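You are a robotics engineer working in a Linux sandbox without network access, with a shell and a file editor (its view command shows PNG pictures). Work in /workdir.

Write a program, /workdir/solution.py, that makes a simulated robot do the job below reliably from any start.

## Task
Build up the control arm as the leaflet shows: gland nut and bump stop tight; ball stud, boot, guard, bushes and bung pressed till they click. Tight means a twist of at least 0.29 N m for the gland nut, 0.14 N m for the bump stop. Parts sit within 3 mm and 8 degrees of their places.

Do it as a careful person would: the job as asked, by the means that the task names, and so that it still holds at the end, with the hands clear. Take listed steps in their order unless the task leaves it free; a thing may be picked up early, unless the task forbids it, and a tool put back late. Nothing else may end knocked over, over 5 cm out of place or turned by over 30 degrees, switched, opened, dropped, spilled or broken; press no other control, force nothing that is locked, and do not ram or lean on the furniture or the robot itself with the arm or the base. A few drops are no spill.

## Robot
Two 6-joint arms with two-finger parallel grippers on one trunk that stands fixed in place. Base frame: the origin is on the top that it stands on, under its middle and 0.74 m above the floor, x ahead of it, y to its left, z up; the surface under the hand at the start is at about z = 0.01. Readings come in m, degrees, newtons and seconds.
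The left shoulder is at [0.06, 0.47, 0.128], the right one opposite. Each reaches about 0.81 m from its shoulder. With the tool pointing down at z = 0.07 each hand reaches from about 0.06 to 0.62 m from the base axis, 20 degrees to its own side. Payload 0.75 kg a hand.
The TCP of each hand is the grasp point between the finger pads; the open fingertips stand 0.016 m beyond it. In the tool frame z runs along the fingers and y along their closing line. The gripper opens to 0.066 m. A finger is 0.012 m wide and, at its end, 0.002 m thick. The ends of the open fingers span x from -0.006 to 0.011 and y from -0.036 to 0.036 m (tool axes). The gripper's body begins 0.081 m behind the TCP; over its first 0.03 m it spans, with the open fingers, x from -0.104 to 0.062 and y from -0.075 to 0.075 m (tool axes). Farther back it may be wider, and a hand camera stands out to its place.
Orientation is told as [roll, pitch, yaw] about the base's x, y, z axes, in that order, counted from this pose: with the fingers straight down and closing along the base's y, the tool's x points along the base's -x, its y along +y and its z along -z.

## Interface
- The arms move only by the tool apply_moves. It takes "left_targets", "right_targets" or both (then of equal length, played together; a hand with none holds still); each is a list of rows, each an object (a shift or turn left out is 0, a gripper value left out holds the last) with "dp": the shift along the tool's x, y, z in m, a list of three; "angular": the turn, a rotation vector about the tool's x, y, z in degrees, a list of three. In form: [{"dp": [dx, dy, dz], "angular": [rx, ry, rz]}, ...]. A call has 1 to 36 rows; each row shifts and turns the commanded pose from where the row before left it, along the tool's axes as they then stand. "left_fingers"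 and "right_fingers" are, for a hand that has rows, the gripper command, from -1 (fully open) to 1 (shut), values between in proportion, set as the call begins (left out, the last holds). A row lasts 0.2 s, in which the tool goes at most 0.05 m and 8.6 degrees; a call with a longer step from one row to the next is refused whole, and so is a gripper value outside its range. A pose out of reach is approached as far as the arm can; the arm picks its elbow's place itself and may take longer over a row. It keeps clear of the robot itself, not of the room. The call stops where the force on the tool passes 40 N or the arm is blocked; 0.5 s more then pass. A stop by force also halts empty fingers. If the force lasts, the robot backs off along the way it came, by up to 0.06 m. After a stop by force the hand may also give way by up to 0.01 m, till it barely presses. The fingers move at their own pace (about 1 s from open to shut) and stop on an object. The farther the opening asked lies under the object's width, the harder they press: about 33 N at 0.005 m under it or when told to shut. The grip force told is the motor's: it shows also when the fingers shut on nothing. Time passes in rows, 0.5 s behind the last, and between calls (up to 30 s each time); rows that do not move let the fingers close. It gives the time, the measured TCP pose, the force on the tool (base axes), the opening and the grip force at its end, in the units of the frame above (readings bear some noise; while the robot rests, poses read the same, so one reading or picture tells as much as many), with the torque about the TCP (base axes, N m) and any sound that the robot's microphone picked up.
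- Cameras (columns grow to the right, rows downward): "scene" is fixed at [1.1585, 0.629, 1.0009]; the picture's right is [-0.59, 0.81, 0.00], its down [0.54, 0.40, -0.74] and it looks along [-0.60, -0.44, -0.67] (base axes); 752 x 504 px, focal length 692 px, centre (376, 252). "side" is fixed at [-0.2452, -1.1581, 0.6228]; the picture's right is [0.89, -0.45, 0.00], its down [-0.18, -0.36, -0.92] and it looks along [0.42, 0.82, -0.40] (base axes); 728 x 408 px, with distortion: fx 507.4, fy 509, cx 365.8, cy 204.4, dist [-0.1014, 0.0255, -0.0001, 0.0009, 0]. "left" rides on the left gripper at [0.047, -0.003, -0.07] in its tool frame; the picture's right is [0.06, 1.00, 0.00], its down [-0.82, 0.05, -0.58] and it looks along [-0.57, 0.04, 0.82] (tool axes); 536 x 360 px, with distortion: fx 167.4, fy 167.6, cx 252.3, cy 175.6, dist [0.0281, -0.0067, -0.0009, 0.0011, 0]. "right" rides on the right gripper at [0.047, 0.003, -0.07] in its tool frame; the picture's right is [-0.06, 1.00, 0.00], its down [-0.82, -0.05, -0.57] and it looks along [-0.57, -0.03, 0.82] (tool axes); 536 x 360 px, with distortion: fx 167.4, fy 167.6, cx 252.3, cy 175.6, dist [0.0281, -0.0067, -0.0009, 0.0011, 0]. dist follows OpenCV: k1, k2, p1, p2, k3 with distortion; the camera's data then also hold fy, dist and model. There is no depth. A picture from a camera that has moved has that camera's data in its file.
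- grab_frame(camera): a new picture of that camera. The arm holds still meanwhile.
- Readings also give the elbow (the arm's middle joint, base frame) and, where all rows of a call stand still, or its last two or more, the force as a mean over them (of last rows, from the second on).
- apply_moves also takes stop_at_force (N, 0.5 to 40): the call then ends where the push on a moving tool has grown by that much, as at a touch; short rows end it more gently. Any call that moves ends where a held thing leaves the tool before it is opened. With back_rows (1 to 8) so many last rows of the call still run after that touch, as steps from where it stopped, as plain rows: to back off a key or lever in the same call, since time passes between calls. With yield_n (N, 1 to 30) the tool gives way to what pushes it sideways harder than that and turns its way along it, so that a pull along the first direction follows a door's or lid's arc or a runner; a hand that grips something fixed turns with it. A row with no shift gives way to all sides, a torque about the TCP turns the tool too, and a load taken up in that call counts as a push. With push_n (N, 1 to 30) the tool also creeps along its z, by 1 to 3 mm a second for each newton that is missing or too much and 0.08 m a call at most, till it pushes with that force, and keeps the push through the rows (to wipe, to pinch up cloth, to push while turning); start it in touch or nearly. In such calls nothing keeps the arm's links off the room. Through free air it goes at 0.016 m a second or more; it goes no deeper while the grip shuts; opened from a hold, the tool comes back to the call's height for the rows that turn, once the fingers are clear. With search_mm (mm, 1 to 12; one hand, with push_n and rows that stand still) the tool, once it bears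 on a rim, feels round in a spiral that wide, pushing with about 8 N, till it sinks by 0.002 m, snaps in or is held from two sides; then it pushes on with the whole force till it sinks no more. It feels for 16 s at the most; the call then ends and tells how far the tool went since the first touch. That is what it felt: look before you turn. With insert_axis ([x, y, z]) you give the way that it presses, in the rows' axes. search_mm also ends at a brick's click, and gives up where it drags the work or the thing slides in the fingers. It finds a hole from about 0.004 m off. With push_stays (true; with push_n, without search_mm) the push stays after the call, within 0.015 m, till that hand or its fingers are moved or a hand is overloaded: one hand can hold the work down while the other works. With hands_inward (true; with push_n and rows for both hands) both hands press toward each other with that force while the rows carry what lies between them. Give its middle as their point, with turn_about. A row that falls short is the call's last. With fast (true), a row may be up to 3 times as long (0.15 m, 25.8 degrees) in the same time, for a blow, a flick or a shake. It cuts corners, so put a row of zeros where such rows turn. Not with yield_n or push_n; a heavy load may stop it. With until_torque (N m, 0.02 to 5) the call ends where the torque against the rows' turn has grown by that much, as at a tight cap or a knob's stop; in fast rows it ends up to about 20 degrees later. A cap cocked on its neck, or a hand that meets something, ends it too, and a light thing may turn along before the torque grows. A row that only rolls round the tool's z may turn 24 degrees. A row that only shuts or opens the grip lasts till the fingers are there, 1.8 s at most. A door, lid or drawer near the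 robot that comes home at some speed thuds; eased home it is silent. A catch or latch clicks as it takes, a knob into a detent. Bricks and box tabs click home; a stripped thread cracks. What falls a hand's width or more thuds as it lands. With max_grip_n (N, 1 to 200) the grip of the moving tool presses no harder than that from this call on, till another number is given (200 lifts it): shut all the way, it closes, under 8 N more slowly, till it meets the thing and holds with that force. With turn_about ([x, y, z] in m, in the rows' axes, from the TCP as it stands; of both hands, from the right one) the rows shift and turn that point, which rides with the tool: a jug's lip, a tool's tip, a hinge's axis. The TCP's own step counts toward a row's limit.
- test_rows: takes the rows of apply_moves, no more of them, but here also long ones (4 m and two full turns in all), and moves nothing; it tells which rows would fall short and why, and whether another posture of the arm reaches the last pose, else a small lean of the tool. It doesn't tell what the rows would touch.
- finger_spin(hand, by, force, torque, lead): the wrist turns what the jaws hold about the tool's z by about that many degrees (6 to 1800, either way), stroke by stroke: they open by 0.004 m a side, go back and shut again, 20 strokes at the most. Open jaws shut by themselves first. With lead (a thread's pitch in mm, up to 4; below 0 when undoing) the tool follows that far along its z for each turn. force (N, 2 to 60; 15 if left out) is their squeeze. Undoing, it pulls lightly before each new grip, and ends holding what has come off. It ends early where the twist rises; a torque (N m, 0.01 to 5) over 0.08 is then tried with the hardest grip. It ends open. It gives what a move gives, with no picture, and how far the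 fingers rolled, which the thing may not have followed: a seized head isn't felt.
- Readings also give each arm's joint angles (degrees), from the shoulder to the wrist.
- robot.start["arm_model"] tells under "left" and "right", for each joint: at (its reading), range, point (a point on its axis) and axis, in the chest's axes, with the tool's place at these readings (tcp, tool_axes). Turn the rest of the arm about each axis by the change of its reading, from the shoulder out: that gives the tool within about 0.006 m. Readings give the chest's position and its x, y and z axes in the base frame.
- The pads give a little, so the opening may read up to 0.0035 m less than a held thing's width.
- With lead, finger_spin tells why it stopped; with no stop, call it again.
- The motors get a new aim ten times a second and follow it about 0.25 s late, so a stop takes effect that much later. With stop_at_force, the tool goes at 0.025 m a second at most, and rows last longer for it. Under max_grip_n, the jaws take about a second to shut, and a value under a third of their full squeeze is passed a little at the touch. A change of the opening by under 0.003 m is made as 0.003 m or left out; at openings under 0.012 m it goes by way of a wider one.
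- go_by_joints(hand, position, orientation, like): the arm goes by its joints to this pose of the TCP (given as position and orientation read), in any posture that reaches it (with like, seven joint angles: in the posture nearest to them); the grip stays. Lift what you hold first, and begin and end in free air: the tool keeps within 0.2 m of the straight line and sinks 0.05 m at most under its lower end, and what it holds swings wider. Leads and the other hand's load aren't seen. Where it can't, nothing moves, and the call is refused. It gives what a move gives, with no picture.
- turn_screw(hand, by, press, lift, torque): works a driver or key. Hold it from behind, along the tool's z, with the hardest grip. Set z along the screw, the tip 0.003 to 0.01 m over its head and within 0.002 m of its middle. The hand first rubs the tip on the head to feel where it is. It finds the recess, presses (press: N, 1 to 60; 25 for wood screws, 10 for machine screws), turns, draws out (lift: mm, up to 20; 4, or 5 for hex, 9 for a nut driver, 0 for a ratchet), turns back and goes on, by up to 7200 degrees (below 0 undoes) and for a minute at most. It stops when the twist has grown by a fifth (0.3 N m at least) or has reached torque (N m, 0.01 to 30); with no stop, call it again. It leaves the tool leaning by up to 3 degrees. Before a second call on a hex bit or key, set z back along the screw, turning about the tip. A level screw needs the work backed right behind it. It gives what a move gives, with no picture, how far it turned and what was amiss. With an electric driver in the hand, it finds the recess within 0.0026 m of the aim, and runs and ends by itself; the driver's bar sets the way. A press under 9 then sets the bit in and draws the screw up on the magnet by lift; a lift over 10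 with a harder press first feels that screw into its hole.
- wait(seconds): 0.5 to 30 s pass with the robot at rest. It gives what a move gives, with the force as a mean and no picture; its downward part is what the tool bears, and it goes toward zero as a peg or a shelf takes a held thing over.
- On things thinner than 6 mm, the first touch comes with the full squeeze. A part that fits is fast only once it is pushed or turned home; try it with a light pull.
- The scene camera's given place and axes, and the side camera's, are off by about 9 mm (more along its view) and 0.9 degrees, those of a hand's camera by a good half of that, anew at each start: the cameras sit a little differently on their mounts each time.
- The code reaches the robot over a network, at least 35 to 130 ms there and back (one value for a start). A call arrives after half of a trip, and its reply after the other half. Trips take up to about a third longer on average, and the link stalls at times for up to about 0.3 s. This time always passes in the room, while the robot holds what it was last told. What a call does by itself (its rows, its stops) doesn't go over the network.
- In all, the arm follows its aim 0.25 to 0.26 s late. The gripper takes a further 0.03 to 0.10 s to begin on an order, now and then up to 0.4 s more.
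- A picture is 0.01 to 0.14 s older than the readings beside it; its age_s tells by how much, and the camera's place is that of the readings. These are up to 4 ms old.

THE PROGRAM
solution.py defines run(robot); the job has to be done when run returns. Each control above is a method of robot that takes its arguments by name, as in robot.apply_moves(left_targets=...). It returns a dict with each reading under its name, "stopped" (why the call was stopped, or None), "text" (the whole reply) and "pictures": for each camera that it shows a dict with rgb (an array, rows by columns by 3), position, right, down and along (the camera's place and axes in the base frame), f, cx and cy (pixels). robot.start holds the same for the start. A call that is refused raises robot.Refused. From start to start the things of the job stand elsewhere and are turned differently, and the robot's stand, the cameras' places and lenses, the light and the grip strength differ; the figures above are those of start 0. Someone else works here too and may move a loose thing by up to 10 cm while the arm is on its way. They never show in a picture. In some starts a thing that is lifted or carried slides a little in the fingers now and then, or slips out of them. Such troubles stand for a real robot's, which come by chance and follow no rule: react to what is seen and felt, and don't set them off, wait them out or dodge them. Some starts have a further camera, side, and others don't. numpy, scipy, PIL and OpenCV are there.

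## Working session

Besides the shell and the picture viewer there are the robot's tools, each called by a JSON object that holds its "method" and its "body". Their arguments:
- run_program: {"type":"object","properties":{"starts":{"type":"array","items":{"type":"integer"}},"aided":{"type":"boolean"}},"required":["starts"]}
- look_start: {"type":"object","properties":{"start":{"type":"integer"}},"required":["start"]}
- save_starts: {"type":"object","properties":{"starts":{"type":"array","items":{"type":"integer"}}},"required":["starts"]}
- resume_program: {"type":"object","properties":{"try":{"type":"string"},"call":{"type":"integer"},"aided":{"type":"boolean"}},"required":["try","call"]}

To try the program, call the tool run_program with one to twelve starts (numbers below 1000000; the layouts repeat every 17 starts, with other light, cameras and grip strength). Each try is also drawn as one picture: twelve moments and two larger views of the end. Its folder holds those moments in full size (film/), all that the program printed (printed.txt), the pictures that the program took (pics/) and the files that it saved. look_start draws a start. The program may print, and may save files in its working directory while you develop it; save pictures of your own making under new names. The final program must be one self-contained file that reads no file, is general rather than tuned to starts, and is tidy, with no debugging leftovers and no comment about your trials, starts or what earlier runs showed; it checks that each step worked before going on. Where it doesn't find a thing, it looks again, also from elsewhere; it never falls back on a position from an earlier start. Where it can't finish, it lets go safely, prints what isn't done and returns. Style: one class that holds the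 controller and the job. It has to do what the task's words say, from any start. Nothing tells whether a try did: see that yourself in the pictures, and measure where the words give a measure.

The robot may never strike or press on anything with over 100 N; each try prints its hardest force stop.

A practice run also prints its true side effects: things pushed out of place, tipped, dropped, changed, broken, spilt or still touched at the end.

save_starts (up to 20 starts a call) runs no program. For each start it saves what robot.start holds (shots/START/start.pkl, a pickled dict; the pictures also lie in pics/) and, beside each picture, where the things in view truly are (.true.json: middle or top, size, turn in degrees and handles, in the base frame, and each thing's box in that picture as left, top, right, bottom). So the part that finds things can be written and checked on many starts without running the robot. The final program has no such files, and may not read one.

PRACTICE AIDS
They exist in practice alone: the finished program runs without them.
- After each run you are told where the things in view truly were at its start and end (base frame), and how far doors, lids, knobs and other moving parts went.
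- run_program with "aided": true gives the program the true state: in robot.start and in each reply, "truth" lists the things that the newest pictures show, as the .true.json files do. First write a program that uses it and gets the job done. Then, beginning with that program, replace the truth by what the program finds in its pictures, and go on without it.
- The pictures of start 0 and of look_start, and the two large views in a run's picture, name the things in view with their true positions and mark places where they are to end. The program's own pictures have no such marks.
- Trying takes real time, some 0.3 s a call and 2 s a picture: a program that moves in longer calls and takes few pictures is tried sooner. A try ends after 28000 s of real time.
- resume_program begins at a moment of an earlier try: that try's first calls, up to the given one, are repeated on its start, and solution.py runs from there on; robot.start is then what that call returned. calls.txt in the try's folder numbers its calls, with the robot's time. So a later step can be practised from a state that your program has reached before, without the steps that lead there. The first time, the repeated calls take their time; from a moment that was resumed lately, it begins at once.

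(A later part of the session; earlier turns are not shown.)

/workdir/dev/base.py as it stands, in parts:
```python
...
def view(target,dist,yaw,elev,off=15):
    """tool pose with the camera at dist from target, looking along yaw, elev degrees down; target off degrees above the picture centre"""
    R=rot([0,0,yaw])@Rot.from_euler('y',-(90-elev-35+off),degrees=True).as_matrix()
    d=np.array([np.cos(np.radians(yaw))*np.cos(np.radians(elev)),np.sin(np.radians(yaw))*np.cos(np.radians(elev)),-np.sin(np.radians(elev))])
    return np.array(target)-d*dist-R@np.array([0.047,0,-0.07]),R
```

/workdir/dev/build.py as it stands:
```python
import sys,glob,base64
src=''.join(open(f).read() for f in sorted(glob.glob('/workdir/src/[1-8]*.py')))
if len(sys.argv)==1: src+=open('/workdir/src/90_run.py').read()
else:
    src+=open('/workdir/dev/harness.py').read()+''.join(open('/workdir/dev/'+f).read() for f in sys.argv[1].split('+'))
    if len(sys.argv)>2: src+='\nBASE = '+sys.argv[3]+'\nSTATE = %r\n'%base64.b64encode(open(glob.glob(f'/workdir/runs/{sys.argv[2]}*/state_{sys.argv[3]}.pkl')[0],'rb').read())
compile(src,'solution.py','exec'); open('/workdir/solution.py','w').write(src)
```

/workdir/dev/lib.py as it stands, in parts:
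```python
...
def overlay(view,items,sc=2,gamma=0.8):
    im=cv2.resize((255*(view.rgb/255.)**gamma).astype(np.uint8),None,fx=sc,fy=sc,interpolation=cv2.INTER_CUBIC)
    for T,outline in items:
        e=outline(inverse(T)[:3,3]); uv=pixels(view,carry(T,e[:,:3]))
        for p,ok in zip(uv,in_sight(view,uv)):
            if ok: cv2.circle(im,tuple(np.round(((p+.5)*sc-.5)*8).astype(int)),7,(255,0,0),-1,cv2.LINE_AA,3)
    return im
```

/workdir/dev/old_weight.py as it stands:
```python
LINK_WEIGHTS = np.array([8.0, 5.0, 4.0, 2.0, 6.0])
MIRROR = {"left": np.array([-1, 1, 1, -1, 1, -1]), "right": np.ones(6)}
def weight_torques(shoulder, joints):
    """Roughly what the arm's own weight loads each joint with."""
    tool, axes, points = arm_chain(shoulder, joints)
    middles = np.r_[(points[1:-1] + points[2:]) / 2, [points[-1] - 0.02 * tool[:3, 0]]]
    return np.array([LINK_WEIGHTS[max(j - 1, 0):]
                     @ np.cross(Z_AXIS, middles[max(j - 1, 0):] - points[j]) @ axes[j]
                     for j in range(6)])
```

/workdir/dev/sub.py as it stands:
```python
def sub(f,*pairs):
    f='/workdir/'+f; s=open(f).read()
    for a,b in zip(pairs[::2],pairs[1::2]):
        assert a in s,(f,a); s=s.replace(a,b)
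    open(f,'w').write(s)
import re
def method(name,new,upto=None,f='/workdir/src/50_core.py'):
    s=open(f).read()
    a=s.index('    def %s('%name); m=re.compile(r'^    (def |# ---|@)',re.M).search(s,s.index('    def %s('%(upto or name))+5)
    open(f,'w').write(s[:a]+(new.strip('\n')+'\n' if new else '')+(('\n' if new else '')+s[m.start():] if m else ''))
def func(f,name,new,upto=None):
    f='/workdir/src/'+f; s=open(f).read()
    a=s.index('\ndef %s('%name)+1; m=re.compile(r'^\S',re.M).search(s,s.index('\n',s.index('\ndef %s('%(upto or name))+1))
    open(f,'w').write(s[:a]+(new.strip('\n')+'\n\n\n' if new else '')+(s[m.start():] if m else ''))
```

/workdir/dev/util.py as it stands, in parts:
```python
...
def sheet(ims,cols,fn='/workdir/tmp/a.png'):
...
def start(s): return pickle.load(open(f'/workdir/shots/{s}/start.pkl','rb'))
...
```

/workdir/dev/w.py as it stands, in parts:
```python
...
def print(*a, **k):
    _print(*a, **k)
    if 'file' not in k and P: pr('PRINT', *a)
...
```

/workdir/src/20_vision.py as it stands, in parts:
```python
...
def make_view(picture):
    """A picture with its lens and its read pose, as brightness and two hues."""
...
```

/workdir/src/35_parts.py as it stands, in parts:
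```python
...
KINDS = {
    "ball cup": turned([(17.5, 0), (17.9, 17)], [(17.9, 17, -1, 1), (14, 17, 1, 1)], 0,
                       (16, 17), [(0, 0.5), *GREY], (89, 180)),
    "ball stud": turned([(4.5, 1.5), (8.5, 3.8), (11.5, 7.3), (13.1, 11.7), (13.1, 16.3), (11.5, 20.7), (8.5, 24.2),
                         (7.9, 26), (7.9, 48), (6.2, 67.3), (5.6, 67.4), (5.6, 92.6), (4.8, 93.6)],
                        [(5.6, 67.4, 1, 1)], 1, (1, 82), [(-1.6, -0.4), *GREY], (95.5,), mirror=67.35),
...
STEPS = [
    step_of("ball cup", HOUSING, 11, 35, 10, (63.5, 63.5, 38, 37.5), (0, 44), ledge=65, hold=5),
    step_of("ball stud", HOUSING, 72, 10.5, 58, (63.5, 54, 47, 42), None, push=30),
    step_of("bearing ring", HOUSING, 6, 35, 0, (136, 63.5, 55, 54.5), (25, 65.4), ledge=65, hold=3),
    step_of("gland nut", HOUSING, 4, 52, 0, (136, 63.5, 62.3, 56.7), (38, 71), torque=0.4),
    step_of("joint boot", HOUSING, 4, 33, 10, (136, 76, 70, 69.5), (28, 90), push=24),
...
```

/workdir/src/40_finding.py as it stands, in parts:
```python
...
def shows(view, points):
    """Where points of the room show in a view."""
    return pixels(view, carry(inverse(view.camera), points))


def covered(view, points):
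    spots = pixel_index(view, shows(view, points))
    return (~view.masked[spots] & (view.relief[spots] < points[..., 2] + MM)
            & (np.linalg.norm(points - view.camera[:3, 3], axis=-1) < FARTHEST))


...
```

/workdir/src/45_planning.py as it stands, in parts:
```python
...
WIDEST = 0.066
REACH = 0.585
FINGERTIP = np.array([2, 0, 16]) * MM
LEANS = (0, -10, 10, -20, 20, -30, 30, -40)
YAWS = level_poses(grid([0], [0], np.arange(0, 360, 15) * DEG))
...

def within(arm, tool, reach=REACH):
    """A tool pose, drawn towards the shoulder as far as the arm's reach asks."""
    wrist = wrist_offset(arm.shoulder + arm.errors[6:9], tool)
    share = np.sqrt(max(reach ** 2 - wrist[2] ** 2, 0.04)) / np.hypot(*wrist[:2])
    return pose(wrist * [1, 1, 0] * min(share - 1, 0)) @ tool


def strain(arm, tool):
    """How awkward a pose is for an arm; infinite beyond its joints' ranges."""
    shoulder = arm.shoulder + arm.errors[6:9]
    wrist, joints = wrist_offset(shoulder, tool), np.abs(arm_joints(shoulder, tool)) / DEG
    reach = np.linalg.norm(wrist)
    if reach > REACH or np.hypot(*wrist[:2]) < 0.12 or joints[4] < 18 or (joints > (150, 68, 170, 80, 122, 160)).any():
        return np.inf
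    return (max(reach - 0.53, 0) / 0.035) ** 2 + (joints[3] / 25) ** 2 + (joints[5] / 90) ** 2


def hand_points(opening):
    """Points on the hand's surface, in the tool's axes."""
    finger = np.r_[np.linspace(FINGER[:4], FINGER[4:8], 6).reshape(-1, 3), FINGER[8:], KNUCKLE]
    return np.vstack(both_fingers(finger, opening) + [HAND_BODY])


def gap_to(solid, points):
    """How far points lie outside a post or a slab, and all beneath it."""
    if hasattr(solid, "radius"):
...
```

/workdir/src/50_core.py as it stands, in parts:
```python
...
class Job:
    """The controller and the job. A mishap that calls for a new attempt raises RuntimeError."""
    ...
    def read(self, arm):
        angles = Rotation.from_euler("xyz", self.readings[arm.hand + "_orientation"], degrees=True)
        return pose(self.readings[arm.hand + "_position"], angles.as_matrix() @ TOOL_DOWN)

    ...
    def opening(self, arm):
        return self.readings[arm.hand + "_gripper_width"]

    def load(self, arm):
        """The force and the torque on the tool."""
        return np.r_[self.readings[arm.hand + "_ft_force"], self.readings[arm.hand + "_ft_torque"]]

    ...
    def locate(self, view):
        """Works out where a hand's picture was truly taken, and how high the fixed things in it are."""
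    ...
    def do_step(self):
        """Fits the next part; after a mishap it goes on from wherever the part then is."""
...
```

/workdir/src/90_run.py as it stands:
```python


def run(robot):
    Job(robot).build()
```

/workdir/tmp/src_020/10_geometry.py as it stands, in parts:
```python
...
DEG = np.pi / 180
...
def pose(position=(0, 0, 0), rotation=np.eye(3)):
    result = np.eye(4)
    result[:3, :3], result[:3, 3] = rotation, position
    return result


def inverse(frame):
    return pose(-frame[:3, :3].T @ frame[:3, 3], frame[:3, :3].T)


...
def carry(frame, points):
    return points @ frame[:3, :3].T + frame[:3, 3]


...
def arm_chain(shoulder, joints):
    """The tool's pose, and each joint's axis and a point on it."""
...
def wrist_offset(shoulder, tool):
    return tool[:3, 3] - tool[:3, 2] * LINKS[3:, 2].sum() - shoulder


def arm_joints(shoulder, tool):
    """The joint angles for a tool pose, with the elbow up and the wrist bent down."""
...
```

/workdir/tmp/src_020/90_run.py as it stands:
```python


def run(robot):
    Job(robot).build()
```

```bash
cd /workdir/dev; cat lg; grep -n "CHECKPOINT" ../runs/021_start22/out.txt; awk '/STEP large arm/{f=1} f' ../runs/021_start22/out.txt | cut -c1-200 | head -70
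```

```text
#!/bin/bash
# lg run start from to [pattern]
awk -v a=$3 -v b=$4 '{n=substr($1,2)+0} n>=a && n<=b' /workdir/runs/$(printf %03d $1)_start$2/out.txt | sed 's/array//g; s/  */ /g; s/\[ /[/g; s/ \]/]/g; s/install\///; s/finish\///' | grep -E "${5:-.}" | cut -c1-${W:-210}
1:[224 348s] CHECKPOINT 224 STEP joint boot
42:[262 399s] CHECKPOINT 262 STEP stud guard
81:[298 443s] CHECKPOINT 298 STEP large arm bush
[298 443s] CHECKPOINT 298 STEP large arm bush
[298 443s] plan lbush(0.368,-0.224)0.90 right fit cost 0.0 lean 0 q [ 39.  15. 105.   0.  60.  -6.]
[299 446s]   . l approach/make_room/park/travel tip [320.4 498.9 205.8   0.5  -1.7] w66.1 F [2.5, 0.5, 1.5]  
[300 449s]   . r approach/travel tip [ 365.6 -227.3   94.    -0.    -0.8] w66.1 F [-3.0, -2.3, 0.8]  
[301 449s] scan + lbush(0.367,-0.225)0.89 bsleeve(0.466,-0.190)0.85 -
[302 451s]   . r pick tip [ 371.2 -221.    60.4    0.5    0.1] w66.1 F [0.3, -0.6, 1.0]  
[303 451s] close lbush(0.367,-0.225)0.88 lift -0.3 [([0.365, -0.224, 0.022], 0)]
[304 452s]   . r pick tip [ 371.  -221.4   59.5    0.5    0.1] w66.1 F [0.8, -0.2, 1.2]  
[305 453s]   . r pick/sink tip [ 368.2 -223.8   52.1   -0.1    0.4] w66.1 F [-0.1, 1.0, 1.4]  
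[306 454s]   . r pick/sink tip [ 367.  -226.    41.7   -0.2    0. ] w66.1 F [0.2, -0.4, 1.1]  
[307 455s]   . r pick/sink tip [ 367.4 -225.7   37.7   -0.1   -0. ] w66.1 F [0.5, 0.2, 1.5]  
[308 456s]   . r pick/take/lift tip [ 366.6 -224.8   37.5   -0.    -0.1] w54.6 F [1.8, 1.0, 3.8]  
[309 457s]   . r pick/take/shut tip [ 366.6 -224.8   37.5   -0.    -0.1] w54.6 F [1.4, 2.5, 4.0]  
[310 458s]   . r pick/take/lift part [ 363.  -228.8   26.2    1.2    1.2] w54.6 F [0.6, 0.9, -3.1]  
[311 458s] inhand 0.79/48 [-0.1, 0.0, 0.5, 0.0, -0.1, -0.0] grip 38.3 at [0.364, -0.228, 0.048] [([0.362, -0.228, 0.049], 2)]
[312 460s]   . r install/hover/travel part [ 386.9 -137.5  108.6   -0.9   -0.6] w0.0 F [-0.8, -0.8, -1.1]  {'stopped': 'row 6 (right hand): the held thing left the tool; the commanded pose is now t
[312 460s] PRINT large arm bush: it slipped out of the fingers; trying again
[313 461s]   . r back_off/let_go tip [ 385.9 -138.3  146.9    0.8    0.4] w10.1 F [-0.3, -0.6, -0.5]  
[314 462s]   . r back_off/let_go/lift tip [ 384.9 -139.7  163.2    0.4    0. ] w10.1 F [-1.4, -1.1, -1.5]  
[315 466s]   . r approach/seek/search_round/travel tip [ 384.3 -135.7  209.9    0.5    0.6] w65.5 F [-4.0, -2.7, -1.7]  
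[317 469s]   . r approach/seek/search_round/travel tip [ 385.6 -137.9  205.5   -0.    -0. ] w65.5 F [-1.0, -0.9, 0.5]  
[319 472s]   . r approach/seek/search_round/travel tip [ 388.8 -138.3  204.2    0.1    0. ] w65.5 F [-0.6, 0.0, 0.8]  
[320 472s] scan + sbush(0.164,-0.258)0.98 dbung(0.146,-0.133)0.83 bsleeve(0.467,-0.189)0.81 lbush(0.401,-0.220,tilt82,z23)0.63 -
[320 472s] plan lbush(0.401,-0.220,tilt82,z23)0.63 right move cost 26.2 lean 62 q [23. 23. 98. 22. 64. 70.]
[321 491s]   . r approach/travel tip [ 412.4 -237.1   99.4  -11.5   16.3] w65.5 F [4.0, 1.6, 0.5]  
[322 491s] scan + bsleeve(0.464,-0.190)0.98 lbush(0.398,-0.219,tilt82,z23)0.80 -
[323 494s]   . r pick tip [ 412.2 -238.1   77.2   -9.6   16.9] w65.5 F [1.6, 0.8, 0.5]  
[324 494s] close lbush(0.398,-0.219,tilt82,z23)0.82 lift -0.5 [([0.398, -0.218, 0.026], 82)]
[325 495s]   . r pick tip [ 411.9 -237.9   76.5   -9.5   17. ] w65.5 F [2.2, 0.2, 0.7]  
[326 496s]   . r pick/sink tip [ 410.1 -236.3   71.2  -10.1   16.7] w65.5 F [0.3, -0.5, 0.4]  
[327 497s]   . r pick/sink tip [ 409.4 -236.9   58.4  -10.9   16.2] w65.5 F [0.2, -0.1, 1.2]  
[328 498s]   . r pick/sink tip [ 409.  -236.1   39.   -10.6   16.6] w65.5 F [0.5, -0.2, 1.5]  
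[329 500s]   . r pick/sink tip [ 409.1 -236.5   28.2  -10.5   16.5] w65.5 F [0.5, 0.1, 1.5]  
[330 500s]   . r pick/sink tip [ 409.1 -236.    25.2  -10.4   16.7] w65.5 F [0.6, -0.4, 2.0]  
[331 502s]   . r pick/take/lift tip [ 409.2 -236.5   24.8  -10.4   16.6] w55.4 F [0.2, 0.0, 4.9]  
[332 503s]   . r pick/take/shut tip [ 409.2 -236.5   24.8  -10.4   16.6] w55.4 F [-0.1, -0.7, 5.1]  
[333 504s]   . r pick/take/lift part [ 381.6 -202.2   46.7   30.8  -47.7] w55.4 F [0.1, 0.6, -4.4]  
[334 504s] inhand 0.98/60 [-0.9, -0.3, -0.5, -0.1, -0.4, 0.0] grip 42.0 at [0.394, -0.222, 0.05] [([0.393, -0.221, 0.051], 82)]
[335 513s]   . r put_down/travel part [ 404.3 -444.1  126.    10.1   24.8] w55.4 F [-2.1, 0.1, -0.9]  {'right hand out of reach, approached as far as the arm can': 'row 32 (row 32: joint 5 at 
[335 513s] PRINT large arm bush: the right arm stopped: out of reach; trying again
[336 514s]   . r back_off/lift part [ 404.  -443.9  126.3   10.2   24.7] w55.4 F [-1.2, 0.4, -1.3]  {'right hand out of reach, approached as far as the arm can': 'row 1 (row 1: joint 5 at it
[336 514s] PRINT large arm bush: the right arm stopped: out of reach; trying again
[337 514s]   . r back_off/lift part [ 404.  -443.9  126.3   10.2   24.7] w55.4 F [2.7, -0.4, -1.7]  {'right hand out of reach, approached as far as the arm can': 'row 1 (row 1: joint 5 at it
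[337 514s] PRINT large arm bush: the right arm stopped: out of reach; trying again
[338 515s]   . r back_off/lift part [ 404.  -443.9  126.3   10.2   24.7] w55.4 F [3.5, -0.1, -1.6]  {'right hand out of reach, approached as far as the arm can': 'row 1 (row 1: joint 5 at it
[338 515s] PRINT large arm bush: the right arm stopped: out of reach; trying again
[339 516s]   . r back_off/lift part [ 403.6 -443.4  126.    10.3   24.6] w55.4 F [4.5, -0.4, -1.3]  {'right hand out of reach, approached as far as the arm can': 'row 1 (row 1: joint 5 at it
[339 516s] PRINT large arm bush: the right arm stopped: out of reach; trying again
[340 517s]   . r back_off/lift part [ 402.9 -443.4  126.3   10.3   24.6] w55.4 F [5.7, -0.5, -1.9]  {'right hand out of reach, approached as far as the arm can': 'row 1 (row 1: joint 5 at it
[340 517s] PRINT large arm bush: the right arm stopped: out of reach; trying again
[341 518s]   . r back_off/lift part [ 402.7 -442.9  127.3   10.2   24.5] w55.4 F [5.4, -0.1, -2.2]  {'right hand out of reach, approached as far as the arm can': 'row 1 (row 1: joint 5 at it
[341 518s] PRINT large arm bush: the right arm stopped: out of reach; trying again
[342 518s]   . r back_off/lift part [ 402.1 -442.8  129.7    9.9   24.5] w55.4 F [5.9, -1.0, -1.9]  {'right hand out of reach, approached as far as the arm can': 'row 1 (row 1: joint 5 at it
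[342 518s] PRINT large arm bush: the right arm stopped: out of reach; trying again
[343 519s]   . r back_off/lift part [ 402.  -442.2  130.8    9.8   24.4] w55.4 F [5.8, -0.5, -1.8]  {'right hand out of reach, approached as far as the arm can': 'row 1 (row 1: joint 5 at it
[343 519s] PRINT large arm bush: the right arm stopped: out of reach; trying again
[344 520s]   . r back_off/lift part [ 400.5 -442.4  133.6    9.8   24.6] w55.4 F [5.9, 0.6, -1.9]  {'right hand out of reach, approached as far as the arm can': 'row 1 (row 1: joint 5 at it
[344 520s] PRINT large arm bush: the right arm stopped: out of reach; trying again
[345 521s]   . r back_off/lift part [ 400.  -441.6  134.8    9.9   24.6] w55.4 F [5.5, -1.2, -1.3]  {'right hand out of reach, approached as far as the arm can': 'row 1 (row 1: joint 5 at it
[345 521s] PRINT large arm bush: the right arm stopped: out of reach; trying again
[345 521s] PRINT Stopped, since the large arm bush couldn't be fitted. Not done: large arm bush, small arm bush, bush sleeve, bush sleeve, bump stop, drain bung.
[346 522s]   . r withdraw/back_off/lift part [ 399.8 -441.5  136.     9.8   24.6] w55.4 F [5.7, -0.8, -1.7]  {'right hand out of reach, approached as far as the arm can': 'row 1 (row 1: joint 5 at it
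[346 522s] PRINT The hands aren't clear yet, since the right arm stopped: out of reach.
[347 522s]   . r withdraw/back_off/lift part [ 399.4 -441.2  138.     9.6   24.6] w55.4 F [5.0, -0.3, -1.9]  {'right hand out of reach, approached as far as the arm can': 'row 1 (row 1: joint 5 at it
[347 522s] PRINT The hands aren't clear yet, since the right arm stopped: out of reach.
[348 523s]   . r withdraw/back_off/lift part [ 399.3 -440.7  139.2    9.5   24.4] w55.4 F [3.6, -1.5, -2.9]  {'right hand out of reach, approached as far as the arm can': 'row 1 (row 1: joint 5 at it
[348 523s] PRINT The hands aren't clear yet, since the right arm stopped: out of reach.
[348 523s] cpu 19 MB 147
```

```bash
cd /workdir/dev; cat lib.py | head -30; python3 - <<'E'
import pickle,numpy as np
from lib import *
L=pickle.load(open('../runs/021_start22/log.pkl','rb'))
s=pickle.load(open('../shots/0/start.pkl','rb'))
print(s['arm_model']['right']['range'], s['arm_model']['right']['at'])
sh=np.add(s['chest position'],s['arm_model']['right']['point'][1])
for e in L:
    if e['name']!='pic' and e['n'] in (333,335,336,345):
        r=e['reply']; print(e['n'],r['right_joint angles'],r['right_position'],r['right_orientation'],len(e['args']['right_targets']),{k:v for k,v in r.items() if 'reach' in k})
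E
```

```text
import glob,pickle,time
for f in sorted(glob.glob('/workdir/src/[1-8]*.py')): exec(compile(open(f).read(),f,'exec'))
exec(open('/workdir/dev/old_weight.py').read())
from util import pics,sheet,rundir,load
SH={'left':np.array([0.06,0.47,0.128]),'right':np.array([0.06,-0.47,0.128])}
def toolof(s,h): return pose(s[h+'_position'],Rotation.from_euler('xyz',s[h+'_orientation'],degrees=True).as_matrix()@TOOL_DOWN)
def overlay(view,items,sc=2,gamma=0.8):
    im=cv2.resize((255*(view.rgb/255.)**gamma).astype(np.uint8),None,fx=sc,fy=sc,interpolation=cv2.INTER_CUBIC)
    for T,outline in items:
        e=outline(inverse(T)[:3,3]); uv=pixels(view,carry(T,e[:,:3]))
        for p,ok in zip(uv,in_sight(view,uv)):
            if ok: cv2.circle(im,tuple(np.round(((p+.5)*sc-.5)*8).astype(int)),7,(255,0,0),-1,cv2.LINE_AA,3)
    return im
[[-175.0, 175.0], [-104.0, 70.0], [0.0, 0.0], [2.0, 178.0], [-175.0, 175.0], [-105.0, 126.0], [-175.0, 175.0]] [50.88, 12.32, 0.0, 63.81, 0.07, 104.67, 50.48]
333 [22.6, 19.8, 0.0, 97.7, 24.2, 68.6, 70.4] [0.4097, -0.2419, 0.0671] [-0.3, 22.8, -58.0] 3 {}
335 [-5.5, 30.9, 0.0, 71.0, 27.7, 125.4, -119.1] [0.4213, -0.4288, 0.1759] [32.0, -46.4, 105.8] 36 {'right hand out of reach, approached as far as the arm can': 'row 32 (row 32: joint 5 at its end (1 is at the shoulder); short by 0.009 m and 7.0 degrees)'}
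336 [-5.5, 30.9, 0.0, 71.0, 27.8, 125.5, -119.1] [0.4211, -0.4287, 0.1762] [32.1, -46.5, 105.7] 1 {'right hand out of reach, approached as far as the arm can': 'row 1 (row 1: joint 5 at its end (1 is at the shoulder); short by 0.008 m and 0.0 degrees)'}
345 [-5.5, 29.1, 0.0, 72.1, 28.4, 125.4, -118.4] [0.4167, -0.4266, 0.185] [31.3, -46.4, 105.8] 1 {'right hand out of reach, approached as far as the arm can': 'row 1 (row 1: joint 5 at its end (1 is at the shoulder); short by 0.008 m and 0.0 degrees)'}
```

```bash
cd /workdir/dev; python3 - <<'E'
from sub import *
func('45_planning.py','within','''
def within(arm, tool, reach=REACH):
    """A tool pose, leaned and drawn towards the shoulder as far as the arm's joints ask."""
    shoulder = arm.shoulder + arm.errors[6:9]
    for _ in range(3):
        wrist = wrist_offset(shoulder, tool)
        share = np.sqrt(max(reach ** 2 - wrist[2] ** 2, 0.04)) / np.hypot(*wrist[:2])
        tool = pose(wrist * [1, 1, 0] * min(share - 1, 0)) @ tool
        joints = arm_joints(shoulder, tool)
        excess = joints[4] - arm.errors[4] - (JOINT_RANGES[4] + 2) * DEG
        if excess < 0:
            break
        tool = pose(tool[:3, 3], arm_chain(shoulder, joints - excess * np.eye(6)[4])[0][:3, :3])
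    return tool


def strain(arm, tool):
    """How awkward a pose is for an arm; infinite beyond its joints' ranges."""
    shoulder = arm.shoulder + arm.errors[6:9]
    wrist, joints = wrist_offset(shoulder, tool), np.abs(arm_joints(shoulder, tool) - arm.errors[:6]) / DEG
    reach = np.linalg.norm(wrist)
    if reach > REACH or np.hypot(*wrist[:2]) < 0.12 or joints[4] < 18 or (joints > JOINT_RANGES).any():
        return np.inf
    return (max(reach - 0.53, 0) / 0.035) ** 2 + (joints[3] / 25) ** 2 + (joints[5] / 90) ** 2
''','strain')
sub('src/45_planning.py','REACH = 0.585\n','REACH = 0.585\nJOINT_RANGES = (150, 67, 170, 80, 121, 160)\n')
E
python3 build.py w.py 021_start22 298
```

```text
(no output)
```

{"method": "resume_program", "body": {"try": "021_start22", "call": 298, "aided": true}}

```text
start 22: the program ran to its end; ended at 862 s after 300 calls; force stops 0; side effects: none; picture: runs/022_start22/film.png
truly, at the start (base frame, m): ball cup middle [0.094, 0.07, 0.009], turned 2.0 degrees; bearing ring middle [0.536, 0.432, 0.005], turned -60.0 degrees; bush sleeve middle [0.464, -0.189, 0.024], turned -145.0 degrees; bush sleeve middle [0.403, -0.332, 0.024], turned 101.0 degrees; ball stud middle [0.238, 0.317, 0.047], turned -36.0 degrees; gland nut middle [0.255, 0.395, 0.009], turned -20.0 degrees; joint boot middle [0.461, 0.349, 0.012], turned 39.0 degrees; stud guard middle [0.294, 0.602, 0.033], turned -129.0 degrees; small arm bush middle [0.16, -0.258, 0.022], turned -37.0 degrees; large arm bush middle [0.365, -0.224, 0.022], turned 125.0 degrees; bump stop middle [0.242, -0.365, 0.02], turned 66.0 degrees; drain bung middle [0.143, -0.134, 0.01], turned 149.0 degrees; leaflet middle [0.606, 0.04, 0.133], turned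 -88.0 degrees
truly, at the end (base frame, m): bush sleeve middle [0.26, -0.035, 0.046], turned -104.0 degrees; bush sleeve middle [0.385, -0.105, 0.046], turned 127.0 degrees; ball stud middle [0.285, 0.2, 0.089], turned -34.0 degrees; gland nut middle [0.285, 0.2, 0.065], turned -62.0 degrees; joint boot middle [0.285, 0.2, 0.081], turned 5.0 degrees; stud guard middle [0.285, 0.2, 0.104], turned 150.0 degrees; small arm bush middle [0.26, -0.035, 0.045], turned -47.0 degrees; large arm bush middle [0.385, -0.105, 0.045], turned 140.0 degrees; bump stop middle [0.283, 0.105, 0.074], turned 127.0 degrees; drain bung middle [0.337, -0.025, 0.063], turned 135.0 degrees; parts bin middle [0.665, -0.48, 0.063], turned -88.0 degrees
The control arm is built up.
```

```bash
cd /workdir/dev; W=170 ./lg 22 22 334 420 | grep -v "sink"
```

```text
[334 483s] . r probe/press_home/exert tip [0.4 1.6 69.4 0.6 0.9] w30.0 F [0.5, 1.8, 19.6] 
[335 484s] . r probe/press_home/exert tip [0. 1.5 68.5 0.5 0.7] w30.0 F [0.8, 1.5, 21.1] {'heard': 'snap'}
[336 485s] . r probe/let_go/relax/exert tip [0.7 1.9 68.8 0.2 0.3] w30.0 F [-3.9, -3.6, 8.7] 
[337 486s] . r probe/let_go/relax/exert tip [1. 2.5 68.9 0.2 0.5] w30.0 F [0.5, -1.1, 1.1] 
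[338 487s] . r probe/let_go tip [-0.7 1.5 69.5 -0.2 0.1] w33.9 F [-2.6, -3.1, -1.0] 
[339 488s] . r probe/let_go/lift tip [-1.2 0.8 79.8 -0.7 -0.5] w33.9 F [-0.7, -1.2, -2.2] 
[340 489s] . r lift tip [-1.6 0.7 82. -0.9 -0.8] w33.9 F [0.1, 0.3, -2.7] 
[340 489s] CHECKPOINT 340 STEP small arm bush
[340 489s] plan sbush(0.162,-0.259)0.92 right fit cost 0.0 lean 0 q [64. -12. 139. 0. 53. 4.]
[341 492s] . r approach/travel tip [163.4 -254.9 103.8 1.2 1.7] w65.8 F [-0.2, 0.1, 1.9] 
[342 492s] scan + sbush(0.163,-0.258)0.83 -
[343 494s] . r pick tip [161.8 -257.4 55.9 0.4 0.1] w65.8 F [-0.2, -0.1, 2.2] 
[344 494s] close sbush(0.163,-0.258)0.80 lift -0.1 [([0.16, -0.258, 0.022], 0)]
[345 494s] . r pick tip [161.8 -257.4 55.7 0.4 0.1] w65.8 F [0.3, 0.0, 1.7] 
[348 498s] . r pick/take/lift tip [163. -258.4 39.2 -0.2 -0.1] w46.8 F [1.7, 2.3, 2.9] 
[349 499s] . r pick/take/shut tip [163. -258.4 39.2 -0.2 -0.1] w46.8 F [0.9, 2.7, 2.7] 
[350 500s] . r pick/take/lift part [161.3 -262.6 33.9 0.5 1.1] w46.8 F [0.1, 0.4, -3.3] 
[351 500s] inhand 0.86/57 [1.0, 0.0, 0.1, 0.0, 0.0, -0.0] grip 39.5 at [0.161, -0.263, 0.056] [([0.16, -0.263, 0.056], 1)]
[352 503s] . r hover/travel part [264.8 -35.4 105.4 -0.2 -0.2] w46.8 F [-2.8, -4.9, -1.7] 
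[353 505s] . r hover part [263.3 -32.6 77.1 -0.3 -0.4] w46.8 F [-0.5, 0.1, 0.1] 
[354 505s] inhand 0.64/43 0.62/34 0.77/42 0.73/40 0.73/46 0.64/51 0.63/50 0.55/43 [0.0, -0.1, 1.2, -0.0, 0.1, -0.0] grip 40.6 at [0.263, -0.033, 0.098] [([0.26, -0.033, 0
[354 505s] local [1.1 0.4 0.1 -0.2 -0.1] 0.72/239
[358 510s] . r engage/press part [0.3 0.8 55.8 -0. -0.1] w46.8 F [-2.7, -2.5, 3.7] {'push_n': 4} 
[359 512s] . r engage/press part [0.2 0.7 55.7 -0. -0.1] w46.8 F [-0.4, -0.9, 4.7] {'push_n': 4} 
[360 523s] . r engage/press part [2.9 5. 48.3 -0.1 -0.7] w46.5 F [1.0, 1.8, 2.6] {'push_n': 7, 'search_mm': 3} {'stopped': 'row 6 (right hand): it sank and bears again, o
[363 527s] . r engage/press part [2.1 6.2 46.4 -0. 0.] w46.2 F [-3.0, -4.5, 2.7] {'push_n': 4} 
[364 539s] . r engage/press part [-2.1 0.4 21.7 0.6 0.5] w45.9 F [1.4, 1.4, 5.5] {'push_n': 7, 'search_mm': 3} {'stopped': 'row 6 (right hand): it sank and bears again, o
[365 541s] . r let_go/relax/exert part [-1.8 0.7 23.4 0.8 0.5] w45.9 F [-1.8, -3.8, -0.8] 
[366 542s] . r let_go tip [0. 2.9 64.2 -0.6 -0.2] w65.8 F [0.4, -0.5, -1.4] 
[367 543s] . r let_go/lift tip [0.3 2.1 77.4 -0.7 -0.7] w65.8 F [0.0, 0.9, -2.6] 
[368 544s] . r probe tip [1. 2.3 87.4 -0.1 0.3] w27.7 F [3.0, 6.1, -0.3] 
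[369 545s] . r probe tip [0.9 2.2 87.5 -0.1 0.3] w27.7 F [2.2, 5.0, -0.6] 
[376 551s] . r probe/press_home/exert tip [-1.3 0.4 69.2 -0.2 -0.1] w28.0 F [0.5, 3.9, 17.1] 
[377 552s] . r probe/press_home/exert tip [-1.7 0.3 68.3 -0.1 0.1] w28.0 F [0.0, 1.2, 22.3] {'heard': 'snap'}
[378 553s] . r probe/let_go/relax/exert tip [-1. 1.6 68.4 -0.1 0.] w27.7 F [-2.1, -2.8, -0.4] 
[379 554s] . r probe/let_go tip [-0.5 2.5 68.5 -0. 0.2] w31.9 F [-1.5, -2.9, 0.2] 
[380 555s] . r probe/let_go/lift tip [-0.5 2.3 78.4 -0.4 -0.5] w31.9 F [0.2, -1.2, -1.5] 
[381 556s] . r lift tip [-0.4 2.7 82.1 -0.4 -0.6] w31.9 F [0.2, 1.2, -1.0] 
[381 556s] CHECKPOINT 381 STEP bush sleeve
[381 556s] plan bsleeve(0.405,-0.333)0.96 right fit cost 0.0 lean 0 q [22. 12. 111. 0. 57. 7.]
[382 560s] . r approach/travel tip [405.3 -329.4 101.5 -0.3 1.8] w65.8 F [2.3, 0.9, 0.3] 
[383 560s] scan + bsleeve(0.403,-0.334)0.87 -
[384 561s] . r pick tip [404.8 -333.3 63.8 0.5 0.2] w65.8 F [0.5, -0.2, 0.8] 
[385 561s] close bsleeve(0.403,-0.334)0.83 lift -0.5 [([0.464, -0.189, 0.024], 0), ([0.403, -0.332, 0.024], 0)]
[386 562s] . r pick tip [404.3 -333.6 62.4 0.5 0.2] w40.9 F [1.0, 0.4, 1.3] 
[391 567s] . r pick/take/lift tip [402.7 -332.6 27.8 -0. 0.1] w16.8 F [1.0, 1.1, 3.0] 
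[392 568s] . r pick/take/shut tip [402.7 -332.6 27.8 -0. 0.1] w16.8 F [1.1, 0.5, 2.9] 
[393 569s] . r pick/take/lift part [397.7 -334.3 29.8 1.8 0.6] w16.8 F [0.8, 0.4, -2.4] 
[394 569s] inhand 0.94/89 [0.0, -0.1, 0.3, 0.4, -0.3, -0.0] grip 28.6 at [0.399, -0.334, 0.054] [([0.464, -0.189, 0.024], 0), ([0.398, -0.334, 0.054], 2)]
[395 572s] . r hover/travel part [390.9 -108.7 115.9 -1.3 0.2] w16.8 F [-3.1, -3.6, -2.1] 
[396 574s] . r hover part [390.5 -104.4 85.7 -0.6 -0.1] w16.8 F [0.4, 0.2, 1.0] 
[397 574s] inhand 0.76/71 [0.3, -0.1, 1.4, -0.2, 0.3, -0.0] grip 30.0 at [0.39, -0.105, 0.108] [([0.464, -0.189, 0.024], 0), ([0.388, -0.104, 0.108], 0)]
[397 574s] local [-0.1 0. 0.2 0.1 0.1] 0.58/244
[401 578s] . r engage/press part [0.4 1.2 65.8 -0.2 -0.3] w16.8 F [-1.1, -1.7, 3.6] {'push_n': 4} 
[402 580s] . r engage/press part [0.3 1.1 65.6 -0.2 -0.3] w16.8 F [-0.5, -0.1, 5.9] {'push_n': 4} 
[403 587s] . r engage/press part [-0.2 0.5 38. -0.2 -0.5] w16.8 F [-1.2, -1.5, -1.8] {'push_n': 7, 'search_mm': 3} {'stopped': 'row 6 (right hand): it sank and bears agai
[404 588s] . r let_go tip [-1.9 1.6 68. -0.1 0.7] w40.9 F [-0.8, -1.0, 0.2] 
[405 589s] . r let_go/lift tip [-3. 0.1 78.9 -0.9 -0.2] w40.9 F [0.3, -0.5, -1.9] 
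[406 590s] . r probe tip [0.4 -0.1 84.6 -0.3 -0.] w11.8 F [2.1, 1.5, -1.0] 
[407 591s] . r probe tip [0.5 -0. 84.9 -0.3 0.] w11.8 F [1.0, 1.7, -1.0] 
[415 598s] . r probe/let_go/relax/exert tip [-0.5 1. 70.7 0. 0.1] w11.8 F [-1.6, -0.8, -0.6] 
[416 599s] . r probe/let_go tip [-0.3 1.1 70.9 0.1 0.2] w16.0 F [-2.3, -1.2, -0.8] 
[417 600s] . r probe/let_go/lift tip [-1. -0. 80.5 -0.5 -0.5] w16.0 F [-1.0, -0.6, -2.6] 
[418 601s] . r lift tip [-0.7 0.2 85.5 -0.6 -0.7] w16.0 F [0.5, 0.7, -1.7] 
[418 601s] CHECKPOINT 418 STEP bush sleeve
[418 601s] plan bsleeve(0.466,-0.190)0.83 right fit cost 0.1 lean 0 q [34. 33. 77. 0. 70. 19.]
[419 603s] . r approach/travel tip [467. -189.2 108.6 0.5 1.2] w65.5 F [2.7, 1.7, 1.0] 
[420 603s] scan + bsleeve(0.466,-0.191)0.90 -
```

```bash
cd /workdir/dev; sed -i "s/'\\\\nBASE = '+sys.argv\[3\]/'\\\\nBASE = '+sys.argv[-1]/" build.py; grep BASE build.py | cut -c1-90; cat > x9.py <<'E'
def exp(j):
    old = Job.fetch
    def once(j, **k):
        Job.fetch = old
        arm = min(j.arms, key=lambda a: j.opening(a))
        j.dropped = True; j.lost = j.tool(arm)[:3, 3]
        for a in j.arms: a.parked = False
        return old(j, **k)
    Job.fetch = once
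    j.do_step(); j.todo.pop(0)
E
python3 build.py w.py+x9.py 021_start22 298 314
```

```text
    if len(sys.argv)>2: src+='\nBASE = '+sys.argv[-1]+'\nSTATE = %r\n'%base64.b64encode(op
```

{"method": "resume_program", "body": {"try": "021_start22", "call": 314, "aided": true}}

```text
start 22: the program ran to its end; ended at 809 s after 170 calls; force stops 0; side effects: none; picture: runs/023_start22/film.png
truly, at the start (base frame, m): ball cup middle [0.094, 0.07, 0.009], turned 2.0 degrees; bearing ring middle [0.536, 0.432, 0.005], turned -60.0 degrees; bush sleeve middle [0.464, -0.189, 0.024], turned -145.0 degrees; bush sleeve middle [0.403, -0.332, 0.024], turned 101.0 degrees; ball stud middle [0.238, 0.317, 0.047], turned -36.0 degrees; gland nut middle [0.255, 0.395, 0.009], turned -20.0 degrees; joint boot middle [0.461, 0.349, 0.012], turned 39.0 degrees; stud guard middle [0.294, 0.602, 0.033], turned -129.0 degrees; small arm bush middle [0.16, -0.258, 0.022], turned -37.0 degrees; large arm bush middle [0.365, -0.224, 0.022], turned 125.0 degrees; bump stop middle [0.242, -0.365, 0.02], turned 66.0 degrees; drain bung middle [0.143, -0.134, 0.01], turned 149.0 degrees; leaflet middle [0.606, 0.04, 0.133], turned -88.0 degrees
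truly, at the end (base frame, m): bush sleeve middle [0.464, -0.189, 0.024], turned -145.0 degrees; bush sleeve middle [0.403, -0.332, 0.024], turned 101.0 degrees; gland nut middle [0.285, 0.2, 0.065], turned -62.0 degrees; stud guard middle [0.285, 0.2, 0.104], turned 150.0 degrees; small arm bush middle [0.16, -0.258, 0.022], turned -37.0 degrees; large arm bush middle [0.479, 0.073, 0.022], turned 154.0 degrees; bump stop middle [0.242, -0.365, 0.02], turned 66.0 degrees; drain bung middle [0.143, -0.134, 0.01], turned 149.0 degrees; leaflet middle [0.608, 0.04, 0.133], turned -88.0 degrees
large arm bush: it is no longer there; trying again
large arm bush: it is no longer there; trying again
large arm bush: it is no longer there; trying again
large arm bush: it is no longer there; trying again
large arm bush: it is no longer there; trying again
large arm bush: it is no longer there; trying again
large arm bush: it is no longer there; trying again
large arm bush: it is no longer there; trying again
large arm bush: it is no longer there; trying again
large arm bush: it is no longer there; trying again
large arm bush: it is no longer there; trying again
large arm bush: it is no longer there; trying again
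EXCEPTION
```

```bash
cd /workdir/dev; W=190 ./lg 23 22 320 420 | grep -v "sink" | head -70
```

```text
[320 474s] . r approach/seek/search_round/travel tip [388.7 -106.5 200. -0.2 -0.2] w65.5 F [0.1, 0.6, 0.6] 
[321 474s] scan + dbung(0.147,-0.133)0.92 bsleeve(0.468,-0.190)0.85 - lbush(0.368,-0.224)0.90
[322 494s] . r approach/seek/search_round/travel tip [387. -103.5 203.9 -0.1 -0.1] w65.5 F [1.3, 1.7, 0.1] 
[324 497s] . r approach/seek/search_round/travel tip [386.3 -105.7 203.3 -0.1 -0.] w65.5 F [3.1, 1.9, 1.5] 
[326 500s] . r approach/seek/search_round/travel tip [388. -107.8 202.3 -0.1 -0.3] w65.5 F [0.3, 0.2, -0.8] 
[328 504s] . r approach/seek/search_round/travel tip [388.9 -106.6 202.1 -0.3 -0.2] w65.5 F [0.9, 1.9, 0.5] 
[329 504s] scan + bsleeve(0.406,-0.334)0.89 bsleeve(0.468,-0.189)0.82 dbung(0.147,-0.134)0.70 -
[330 529s] . r approach/seek/search_table/tour/make_room/park/travel tip [318.7 -501.4 202.9 0.1 1.5] w65.5 F [3.2, -0.2, 2.1] 
[331 533s] . l approach/seek/search_table/tour/travel tip [400.6 163.7 182.6 -0. 0.7] w65.8 F [-3.1, 3.9, -1.6] 
[333 536s] . l approach/seek/search_table/tour/travel tip [299.7 86.2 193.6 -0.1 1.2] w65.8 F [2.0, -4.3, 0.8] 
[335 538s] . l approach/seek/search_table/tour/travel tip [153.2 216.1 250.1 -17.1 -9.1] w65.8 F [1.2, -3.5, 1.1] 
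[337 541s] . l approach/seek/search_table/tour/travel tip [156.9 215.1 247. -6.7 -18.4] w65.8 F [2.5, -3.0, 2.4] 
[339 543s] . l approach/seek/search_table/tour/travel tip [274.1 378.8 241.1 -0.4 -0.6] w65.8 F [-2.7, 0.2, -2.3] 
[341 546s] . l approach/seek/search_table/tour/travel tip [462.9 295. 244.8 7.9 -17.3] w65.8 F [-3.7, 0.5, -1.9] 
[343 549s] . l approach/seek/search_table/tour/travel tip [462.8 455.1 244.4 0.2 -0.9] w65.8 F [-4.1, 0.1, -2.8] 
[345 551s] . l approach/seek/search_table/tour/travel tip [520.1 539.3 244.4 0. -0.3] w65.8 F [-5.1, -0.2, -3.3] 
[347 554s] . l approach/seek/search_table/tour/travel tip [586.4 543.4 233. 16.6 8.3] w65.8 F [7.4, 0.0, 2.3] 
[349 558s] . l approach/seek/search_table/tour/travel tip [279.5 623.5 247.6 1.5 0.1] w65.8 F [3.5, 2.0, 1.9] 
[351 562s] . l approach/seek/search_table/tour/park/travel tip [316.4 499.3 204.7 -0.4 0.3] w65.8 F [2.9, 0.0, 1.8] 
[352 565s] . r approach/seek/search_table/tour/travel tip [399. -162.6 183.6 0.3 -0.5] w65.5 F [-3.5, -2.7, -1.8] 
[354 568s] . r approach/seek/search_table/tour/travel tip [301.7 -87.1 191.9 -0.5 -1.6] w65.5 F [0.6, -0.1, -1.9] 
[356 570s] . r approach/seek/search_table/tour/travel tip [152.5 -215.9 250.3 -16.8 9.5] w65.5 F [1.1, 3.3, 0.8] 
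[358 573s] . r approach/seek/search_table/tour/travel tip [156.2 -214.8 246.8 -7.1 18.4] w65.5 F [0.7, 2.5, 1.8] 
[360 575s] . r approach/seek/search_table/tour/travel tip [277.5 -378. 242.6 -0.2 0.7] w65.5 F [-1.5, 0.5, -2.1] 
[362 578s] . r approach/seek/search_table/tour/travel tip [463.1 -295.8 245.1 7.8 17.3] w65.5 F [-3.7, -1.1, -2.0] 
[364 581s] . r approach/seek/search_table/tour/travel tip [460.6 -455.7 244.2 0.6 0.7] w65.5 F [-3.0, 0.0, -1.0] 
[366 583s] . r approach/seek/search_table/tour/travel tip [521.2 -539.4 244.6 0. 0.1] w65.5 F [-4.5, 0.0, -2.8] 
[368 585s] . r approach/seek/search_table/tour/travel tip [585.7 -542.1 232.1 16.4 -7.8] w65.5 F [6.1, -0.5, 2.1] 
[370 590s] . r approach/seek/search_table/tour/travel tip [278.9 -624.5 247.9 1.5 -0.1] w65.5 F [2.2, -1.5, 0.9] 
[372 594s] . r approach/seek/search_table/tour/park/travel tip [315.7 -499.8 204.1 -0.4 -0.2] w65.5 F [2.0, -0.8, 1.2] 
[372 594s] scan + sbush(0.161,-0.258)0.97 bsleeve(0.466,-0.191)0.81 bsleeve(0.405,-0.334)0.80 bstop(0.241,-0.364)0.77 nnest(0.363,0.321)0.75 dbung(0.143,-0.133)0.55 -
[373 627s] . l approach/seek/search_table/tour/travel tip [378.5 154.3 182.2 0.2 0.7] w65.8 F [-3.5, 3.4, -1.9] 
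[375 630s] . l approach/seek/search_table/tour/travel tip [278.6 81.4 187.9 0. 1.1] w65.8 F [-0.4, 2.6, -2.4] 
[377 632s] . l approach/seek/search_table/tour/travel tip [136.7 209.4 236.1 -15.6 10.4] w65.8 F [1.8, -2.6, 0.4] 
[379 634s] . l approach/seek/search_table/tour/travel tip [131.2 210.5 237. -19.4 -3.1] w65.8 F [2.1, -2.1, 2.2] 
[381 637s] . l approach/seek/search_table/tour/travel tip [256.4 370.3 233.9 -0.8 -1.] w65.8 F [2.9, -1.0, 1.4] 
[383 640s] . l approach/seek/search_table/tour/travel tip [433.8 284.9 235.3 -10.8 -15.7] w65.8 F [-3.4, 1.3, -2.2] 
[385 642s] . l approach/seek/search_table/tour/travel tip [441.2 448.5 229.6 -1.2 -0.7] w65.8 F [4.2, -0.3, 1.7] 
[387 644s] . l approach/seek/search_table/tour/travel tip [495.2 531.8 239. 0.8 -0.2] w65.8 F [-4.0, -1.8, -2.4] 
[389 647s] . l approach/seek/search_table/tour/travel tip [561.1 525. 234. 15.7 -10.9] w65.8 F [-4.5, -1.1, -1.5] 
[391 651s] . l approach/seek/search_table/tour/travel tip [266.6 614. 230.3 1.1 -0.7] w65.8 F [2.3, 1.5, 1.2] 
[393 657s] . l approach/seek/search_table/tour/park/travel tip [315.3 501.2 206.8 0.1 0.6] w65.8 F [-0.9, 0.0, 0.5] 
[394 660s] . r approach/seek/search_table/tour/travel tip [379.4 -154.3 181.2 0.1 -0.7] w65.5 F [-3.0, -3.3, -1.1] 
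[396 663s] . r approach/seek/search_table/tour/travel tip [279.9 -79.9 189. 0.1 -0.8] w65.5 F [-1.4, -1.8, -1.3] 
[398 666s] . r approach/seek/search_table/tour/travel tip [135.7 -211. 235. -15.4 -10.7] w65.5 F [2.2, 2.5, 1.7] 
[400 668s] . r approach/seek/search_table/tour/travel tip [130.3 -210.9 238. -19.7 2.9] w65.5 F [2.3, 2.9, 1.4] 
[402 670s] . r approach/seek/search_table/tour/travel tip [255.8 -368.7 231.9 -0.5 0.8] w65.5 F [1.7, 1.3, 1.2] 
[404 673s] . r approach/seek/search_table/tour/travel tip [436.4 -286.1 235.6 -11. 16.1] w65.5 F [-4.2, -0.9, -2.2] 
[406 676s] . r approach/seek/search_table/tour/travel tip [441.5 -447.8 229.4 -1.2 0.6] w65.5 F [4.2, 0.6, 1.3] 
[408 678s] . r approach/seek/search_table/tour/travel tip [495.3 -531.2 239.2 1. 0.2] w65.5 F [-4.4, 0.2, -1.6] 
[410 681s] . r approach/seek/search_table/tour/travel tip [561.7 -526.1 234.5 15.3 10.9] w65.5 F [-4.5, 0.1, -2.0] 
[412 685s] . r approach/seek/search_table/tour/travel tip [266.5 -614.3 229.1 1.1 0.5] w65.5 F [1.6, -1.2, 1.3] 
[414 691s] . r approach/seek/search_table/tour/park/travel tip [315.3 -501.4 205.9 0.2 -0.2] w65.5 F [-0.7, -0.5, 2.1] 
[414 691s] scan + sbush(0.163,-0.259)1.00 dbung(0.145,-0.134)0.87 bsleeve(0.467,-0.189)0.82 nnest(0.365,0.322)0.79 bsleeve(0.403,-0.334)0.78 bstop(0.242,-0.365)0.72 lbush(0.322,-0.018,z10)0.
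[414 691s] plan lbush(0.322,-0.018,z10)0.53 right move cost 35.6 lean 30 q [48. 36. 74. 32. 72. 82.]
[415 725s] . r approach/travel tip [322.4 -21.1 97.4 -20.5 19.3] w65.5 F [-3.1, -4.3, -0.8] 
[416 725s] scan + -
[417 728s] . r pick tip [324.2 -15.9 72.9 -19.9 20.5] w65.5 F [1.0, -0.3, 1.1] 
[418 728s] close lbush(0.322,-0.018,z10)0.00 lift 0.0 [([0.479, 0.073, 0.022], 180)]
[418 728s] PRINT large arm bush: it is no longer there; trying again
[419 729s] . r back_off/let_go tip [324.2 -15.9 71.1 -20. 20.5] w65.5 F [0.0, 0.0, 0.9] 
[420 730s] . r back_off/let_go/lift tip [323.5 -15.7 151.3 -21. 19.5] w65.5 F [0.6, 0.0, -2.3] 
[420 730s] plan lbush(0.322,-0.018,z10)0.53 right move cost 35.6 lean 30 q [48. 36. 74. 32. 72. 82.]
```

```bash
cd /workdir/dev; cat util.py; cat > rv.py <<'E'
from lib import *
import sys
def views_of(run, start, lo=0, hi=10**6):
    """Located views of a dev run, and a Job to go with them."""
    d=glob.glob(f'/workdir/runs/{run:03d}_start{start}')[0]
    L=pickle.load(open(d+'/log.pkl','rb'))
    sts=sorted((int(f.split('_')[-1][:-4]),f) for f in glob.glob(d+'/state_*.pkl'))
    f=[f for n,f in sts if n<=max(lo,sts[0][0])][-1]
    j=Job.__new__(Job); vars(j).update(pickle.load(open(f,'rb'))); j.todo=STEPS[len(STEPS)-len(j.todo):]
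    for t in j.things+j.fitted: t.kind=KINDS[t.name]
    out=[]
    for e in L:
        if e['name']=='pic' and lo<=e['n']<=hi:
            arm=j.arms[e['cam']=='right']; v=make_view(e['pic']); v.arm,v.opening,v.held=arm,e['opening'],e['held']
            v.tool_read=v.read@inverse(arm.stated_mount); j.locate(v); v.n=e['n']; v.truth=e['truth']; v.tag=e['tag']; out.append(v)
    return j,out
def crop(view,point,items=(),r=45,sc=4):
    im=overlay(view,[(inverse(view.camera)@T,o) for T,o in items],sc)
    u,v=(shows(view,np.array(point))*sc).astype(int); im=np.pad(im,((r*sc,r*sc),(r*sc,r*sc),(0,0)))
    if not(0<=u<im.shape[1]-2*r*sc and 0<=v<im.shape[0]-2*r*sc): return None
    c=im[v:v+2*r*sc,u:u+2*r*sc].copy(); cv2.putText(c,str(view.n),(3,16),0,0.6,(255,255,0),2); return c
E
python3 - <<'E'
from rv import *
j,V=views_of(23,22,314,372)
p=np.array([0.479,0.073,0.022])
ims=[]
for v in V:
    print(v.n,covered(v,p*[1,1,0]),covered(v,p),np.linalg.norm(v.camera[:3,3]-p).round(2),end='; ')
    c=crop(v,p,r=50,sc=3)
    if c is not None and np.linalg.norm(v.camera[:3,3]-p)<.42: ims.append(c)
sheet(ims,4,'/workdir/tmp/a.png')
print(carry(inverse(j.leaflet),p),carry(inverse(j.fixture),p))
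E
```

```text
import pickle,glob,numpy as np,cv2
from PIL import Image
def rundir(n): return sorted(glob.glob(f'/workdir/runs/{n:03d}_*'))[0] if isinstance(n,int) else f'/workdir/runs/{n[0]:03d}_start{n[1]}'
def load(n): return pickle.load(open(rundir(n)+'/log.pkl','rb'))
def pics(n): return [e for e in load(n) if e['name']=='pic']
def sheet(ims,cols,fn='/workdir/tmp/a.png'):
    h=max(i.shape[0] for i in ims); w=max(i.shape[1] for i in ims)
    rows=(len(ims)+cols-1)//cols
    W=np.zeros((rows*h,cols*w,3),np.uint8)
    for k,i in enumerate(ims):
        if i.ndim==2: i=np.dstack([i]*3)
        W[k//cols*h:k//cols*h+i.shape[0],k%cols*w:k%cols*w+i.shape[1]]=i
    s=min(1,(1.3e6/W.shape[0]/W.shape[1])**.5)
    if s<1: W=cv2.resize(W,None,fx=s,fy=s,interpolation=cv2.INTER_AREA)
    Image.fromarray(W).save(fn)
def Kof(p): return np.array([[p['f'],0,p['cx']],[0,p.get('fy',p['f']),p['cy']],[0,0,1.]]),np.array(p.get('dist',np.zeros(5)),float)
def Rof(p):
    R=np.stack([p['right'],p['down'],p['along']],1); u,_,v=np.linalg.svd(R); return u@v
def ray(p,uv):
    K,D=Kof(p); n=cv2.undistortPoints(np.array(uv,float).reshape(-1,1,2),K,D).reshape(-1,2)
    return np.c_[n,np.ones(len(n))]@Rof(p).T
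def back(p,uv,z):
    r=ray(p,uv); return p['position']+r*((z-p['position'][2])/r[:,2])[:,None]
def start(s): return pickle.load(open(f'/workdir/shots/{s}/start.pkl','rb'))
np.set_printoptions(precision=4,suppress=True,linewidth=170)
317 True True 0.34; 319 True True 0.37; 321 False False 0.35; 323 False False 0.32; 325 False False 0.35; 327 True True 0.37; 329 True True 0.34; 332 True True 0.29; 334 True True 0.34; 336 False False 0.48; 338 False False 0.47; 340 False False 0.45; 342 True False 0.38; 344 False False 0.46; 346 False False 0.53; 348 False False 0.52; 350 False False 0.7; 353 False False 0.37; 355 True True 0.36; 357 False False 0.55; 359 False False 0.53; 361 False False 0.54; 363 False False 0.48; 365 False False 0.58; 367 False False 0.65; 369 False False 0.64; 371 False False 0.83; [-0.1288  0.0357  0.022 ] [0.1536 0.0287 0.022 ]
```

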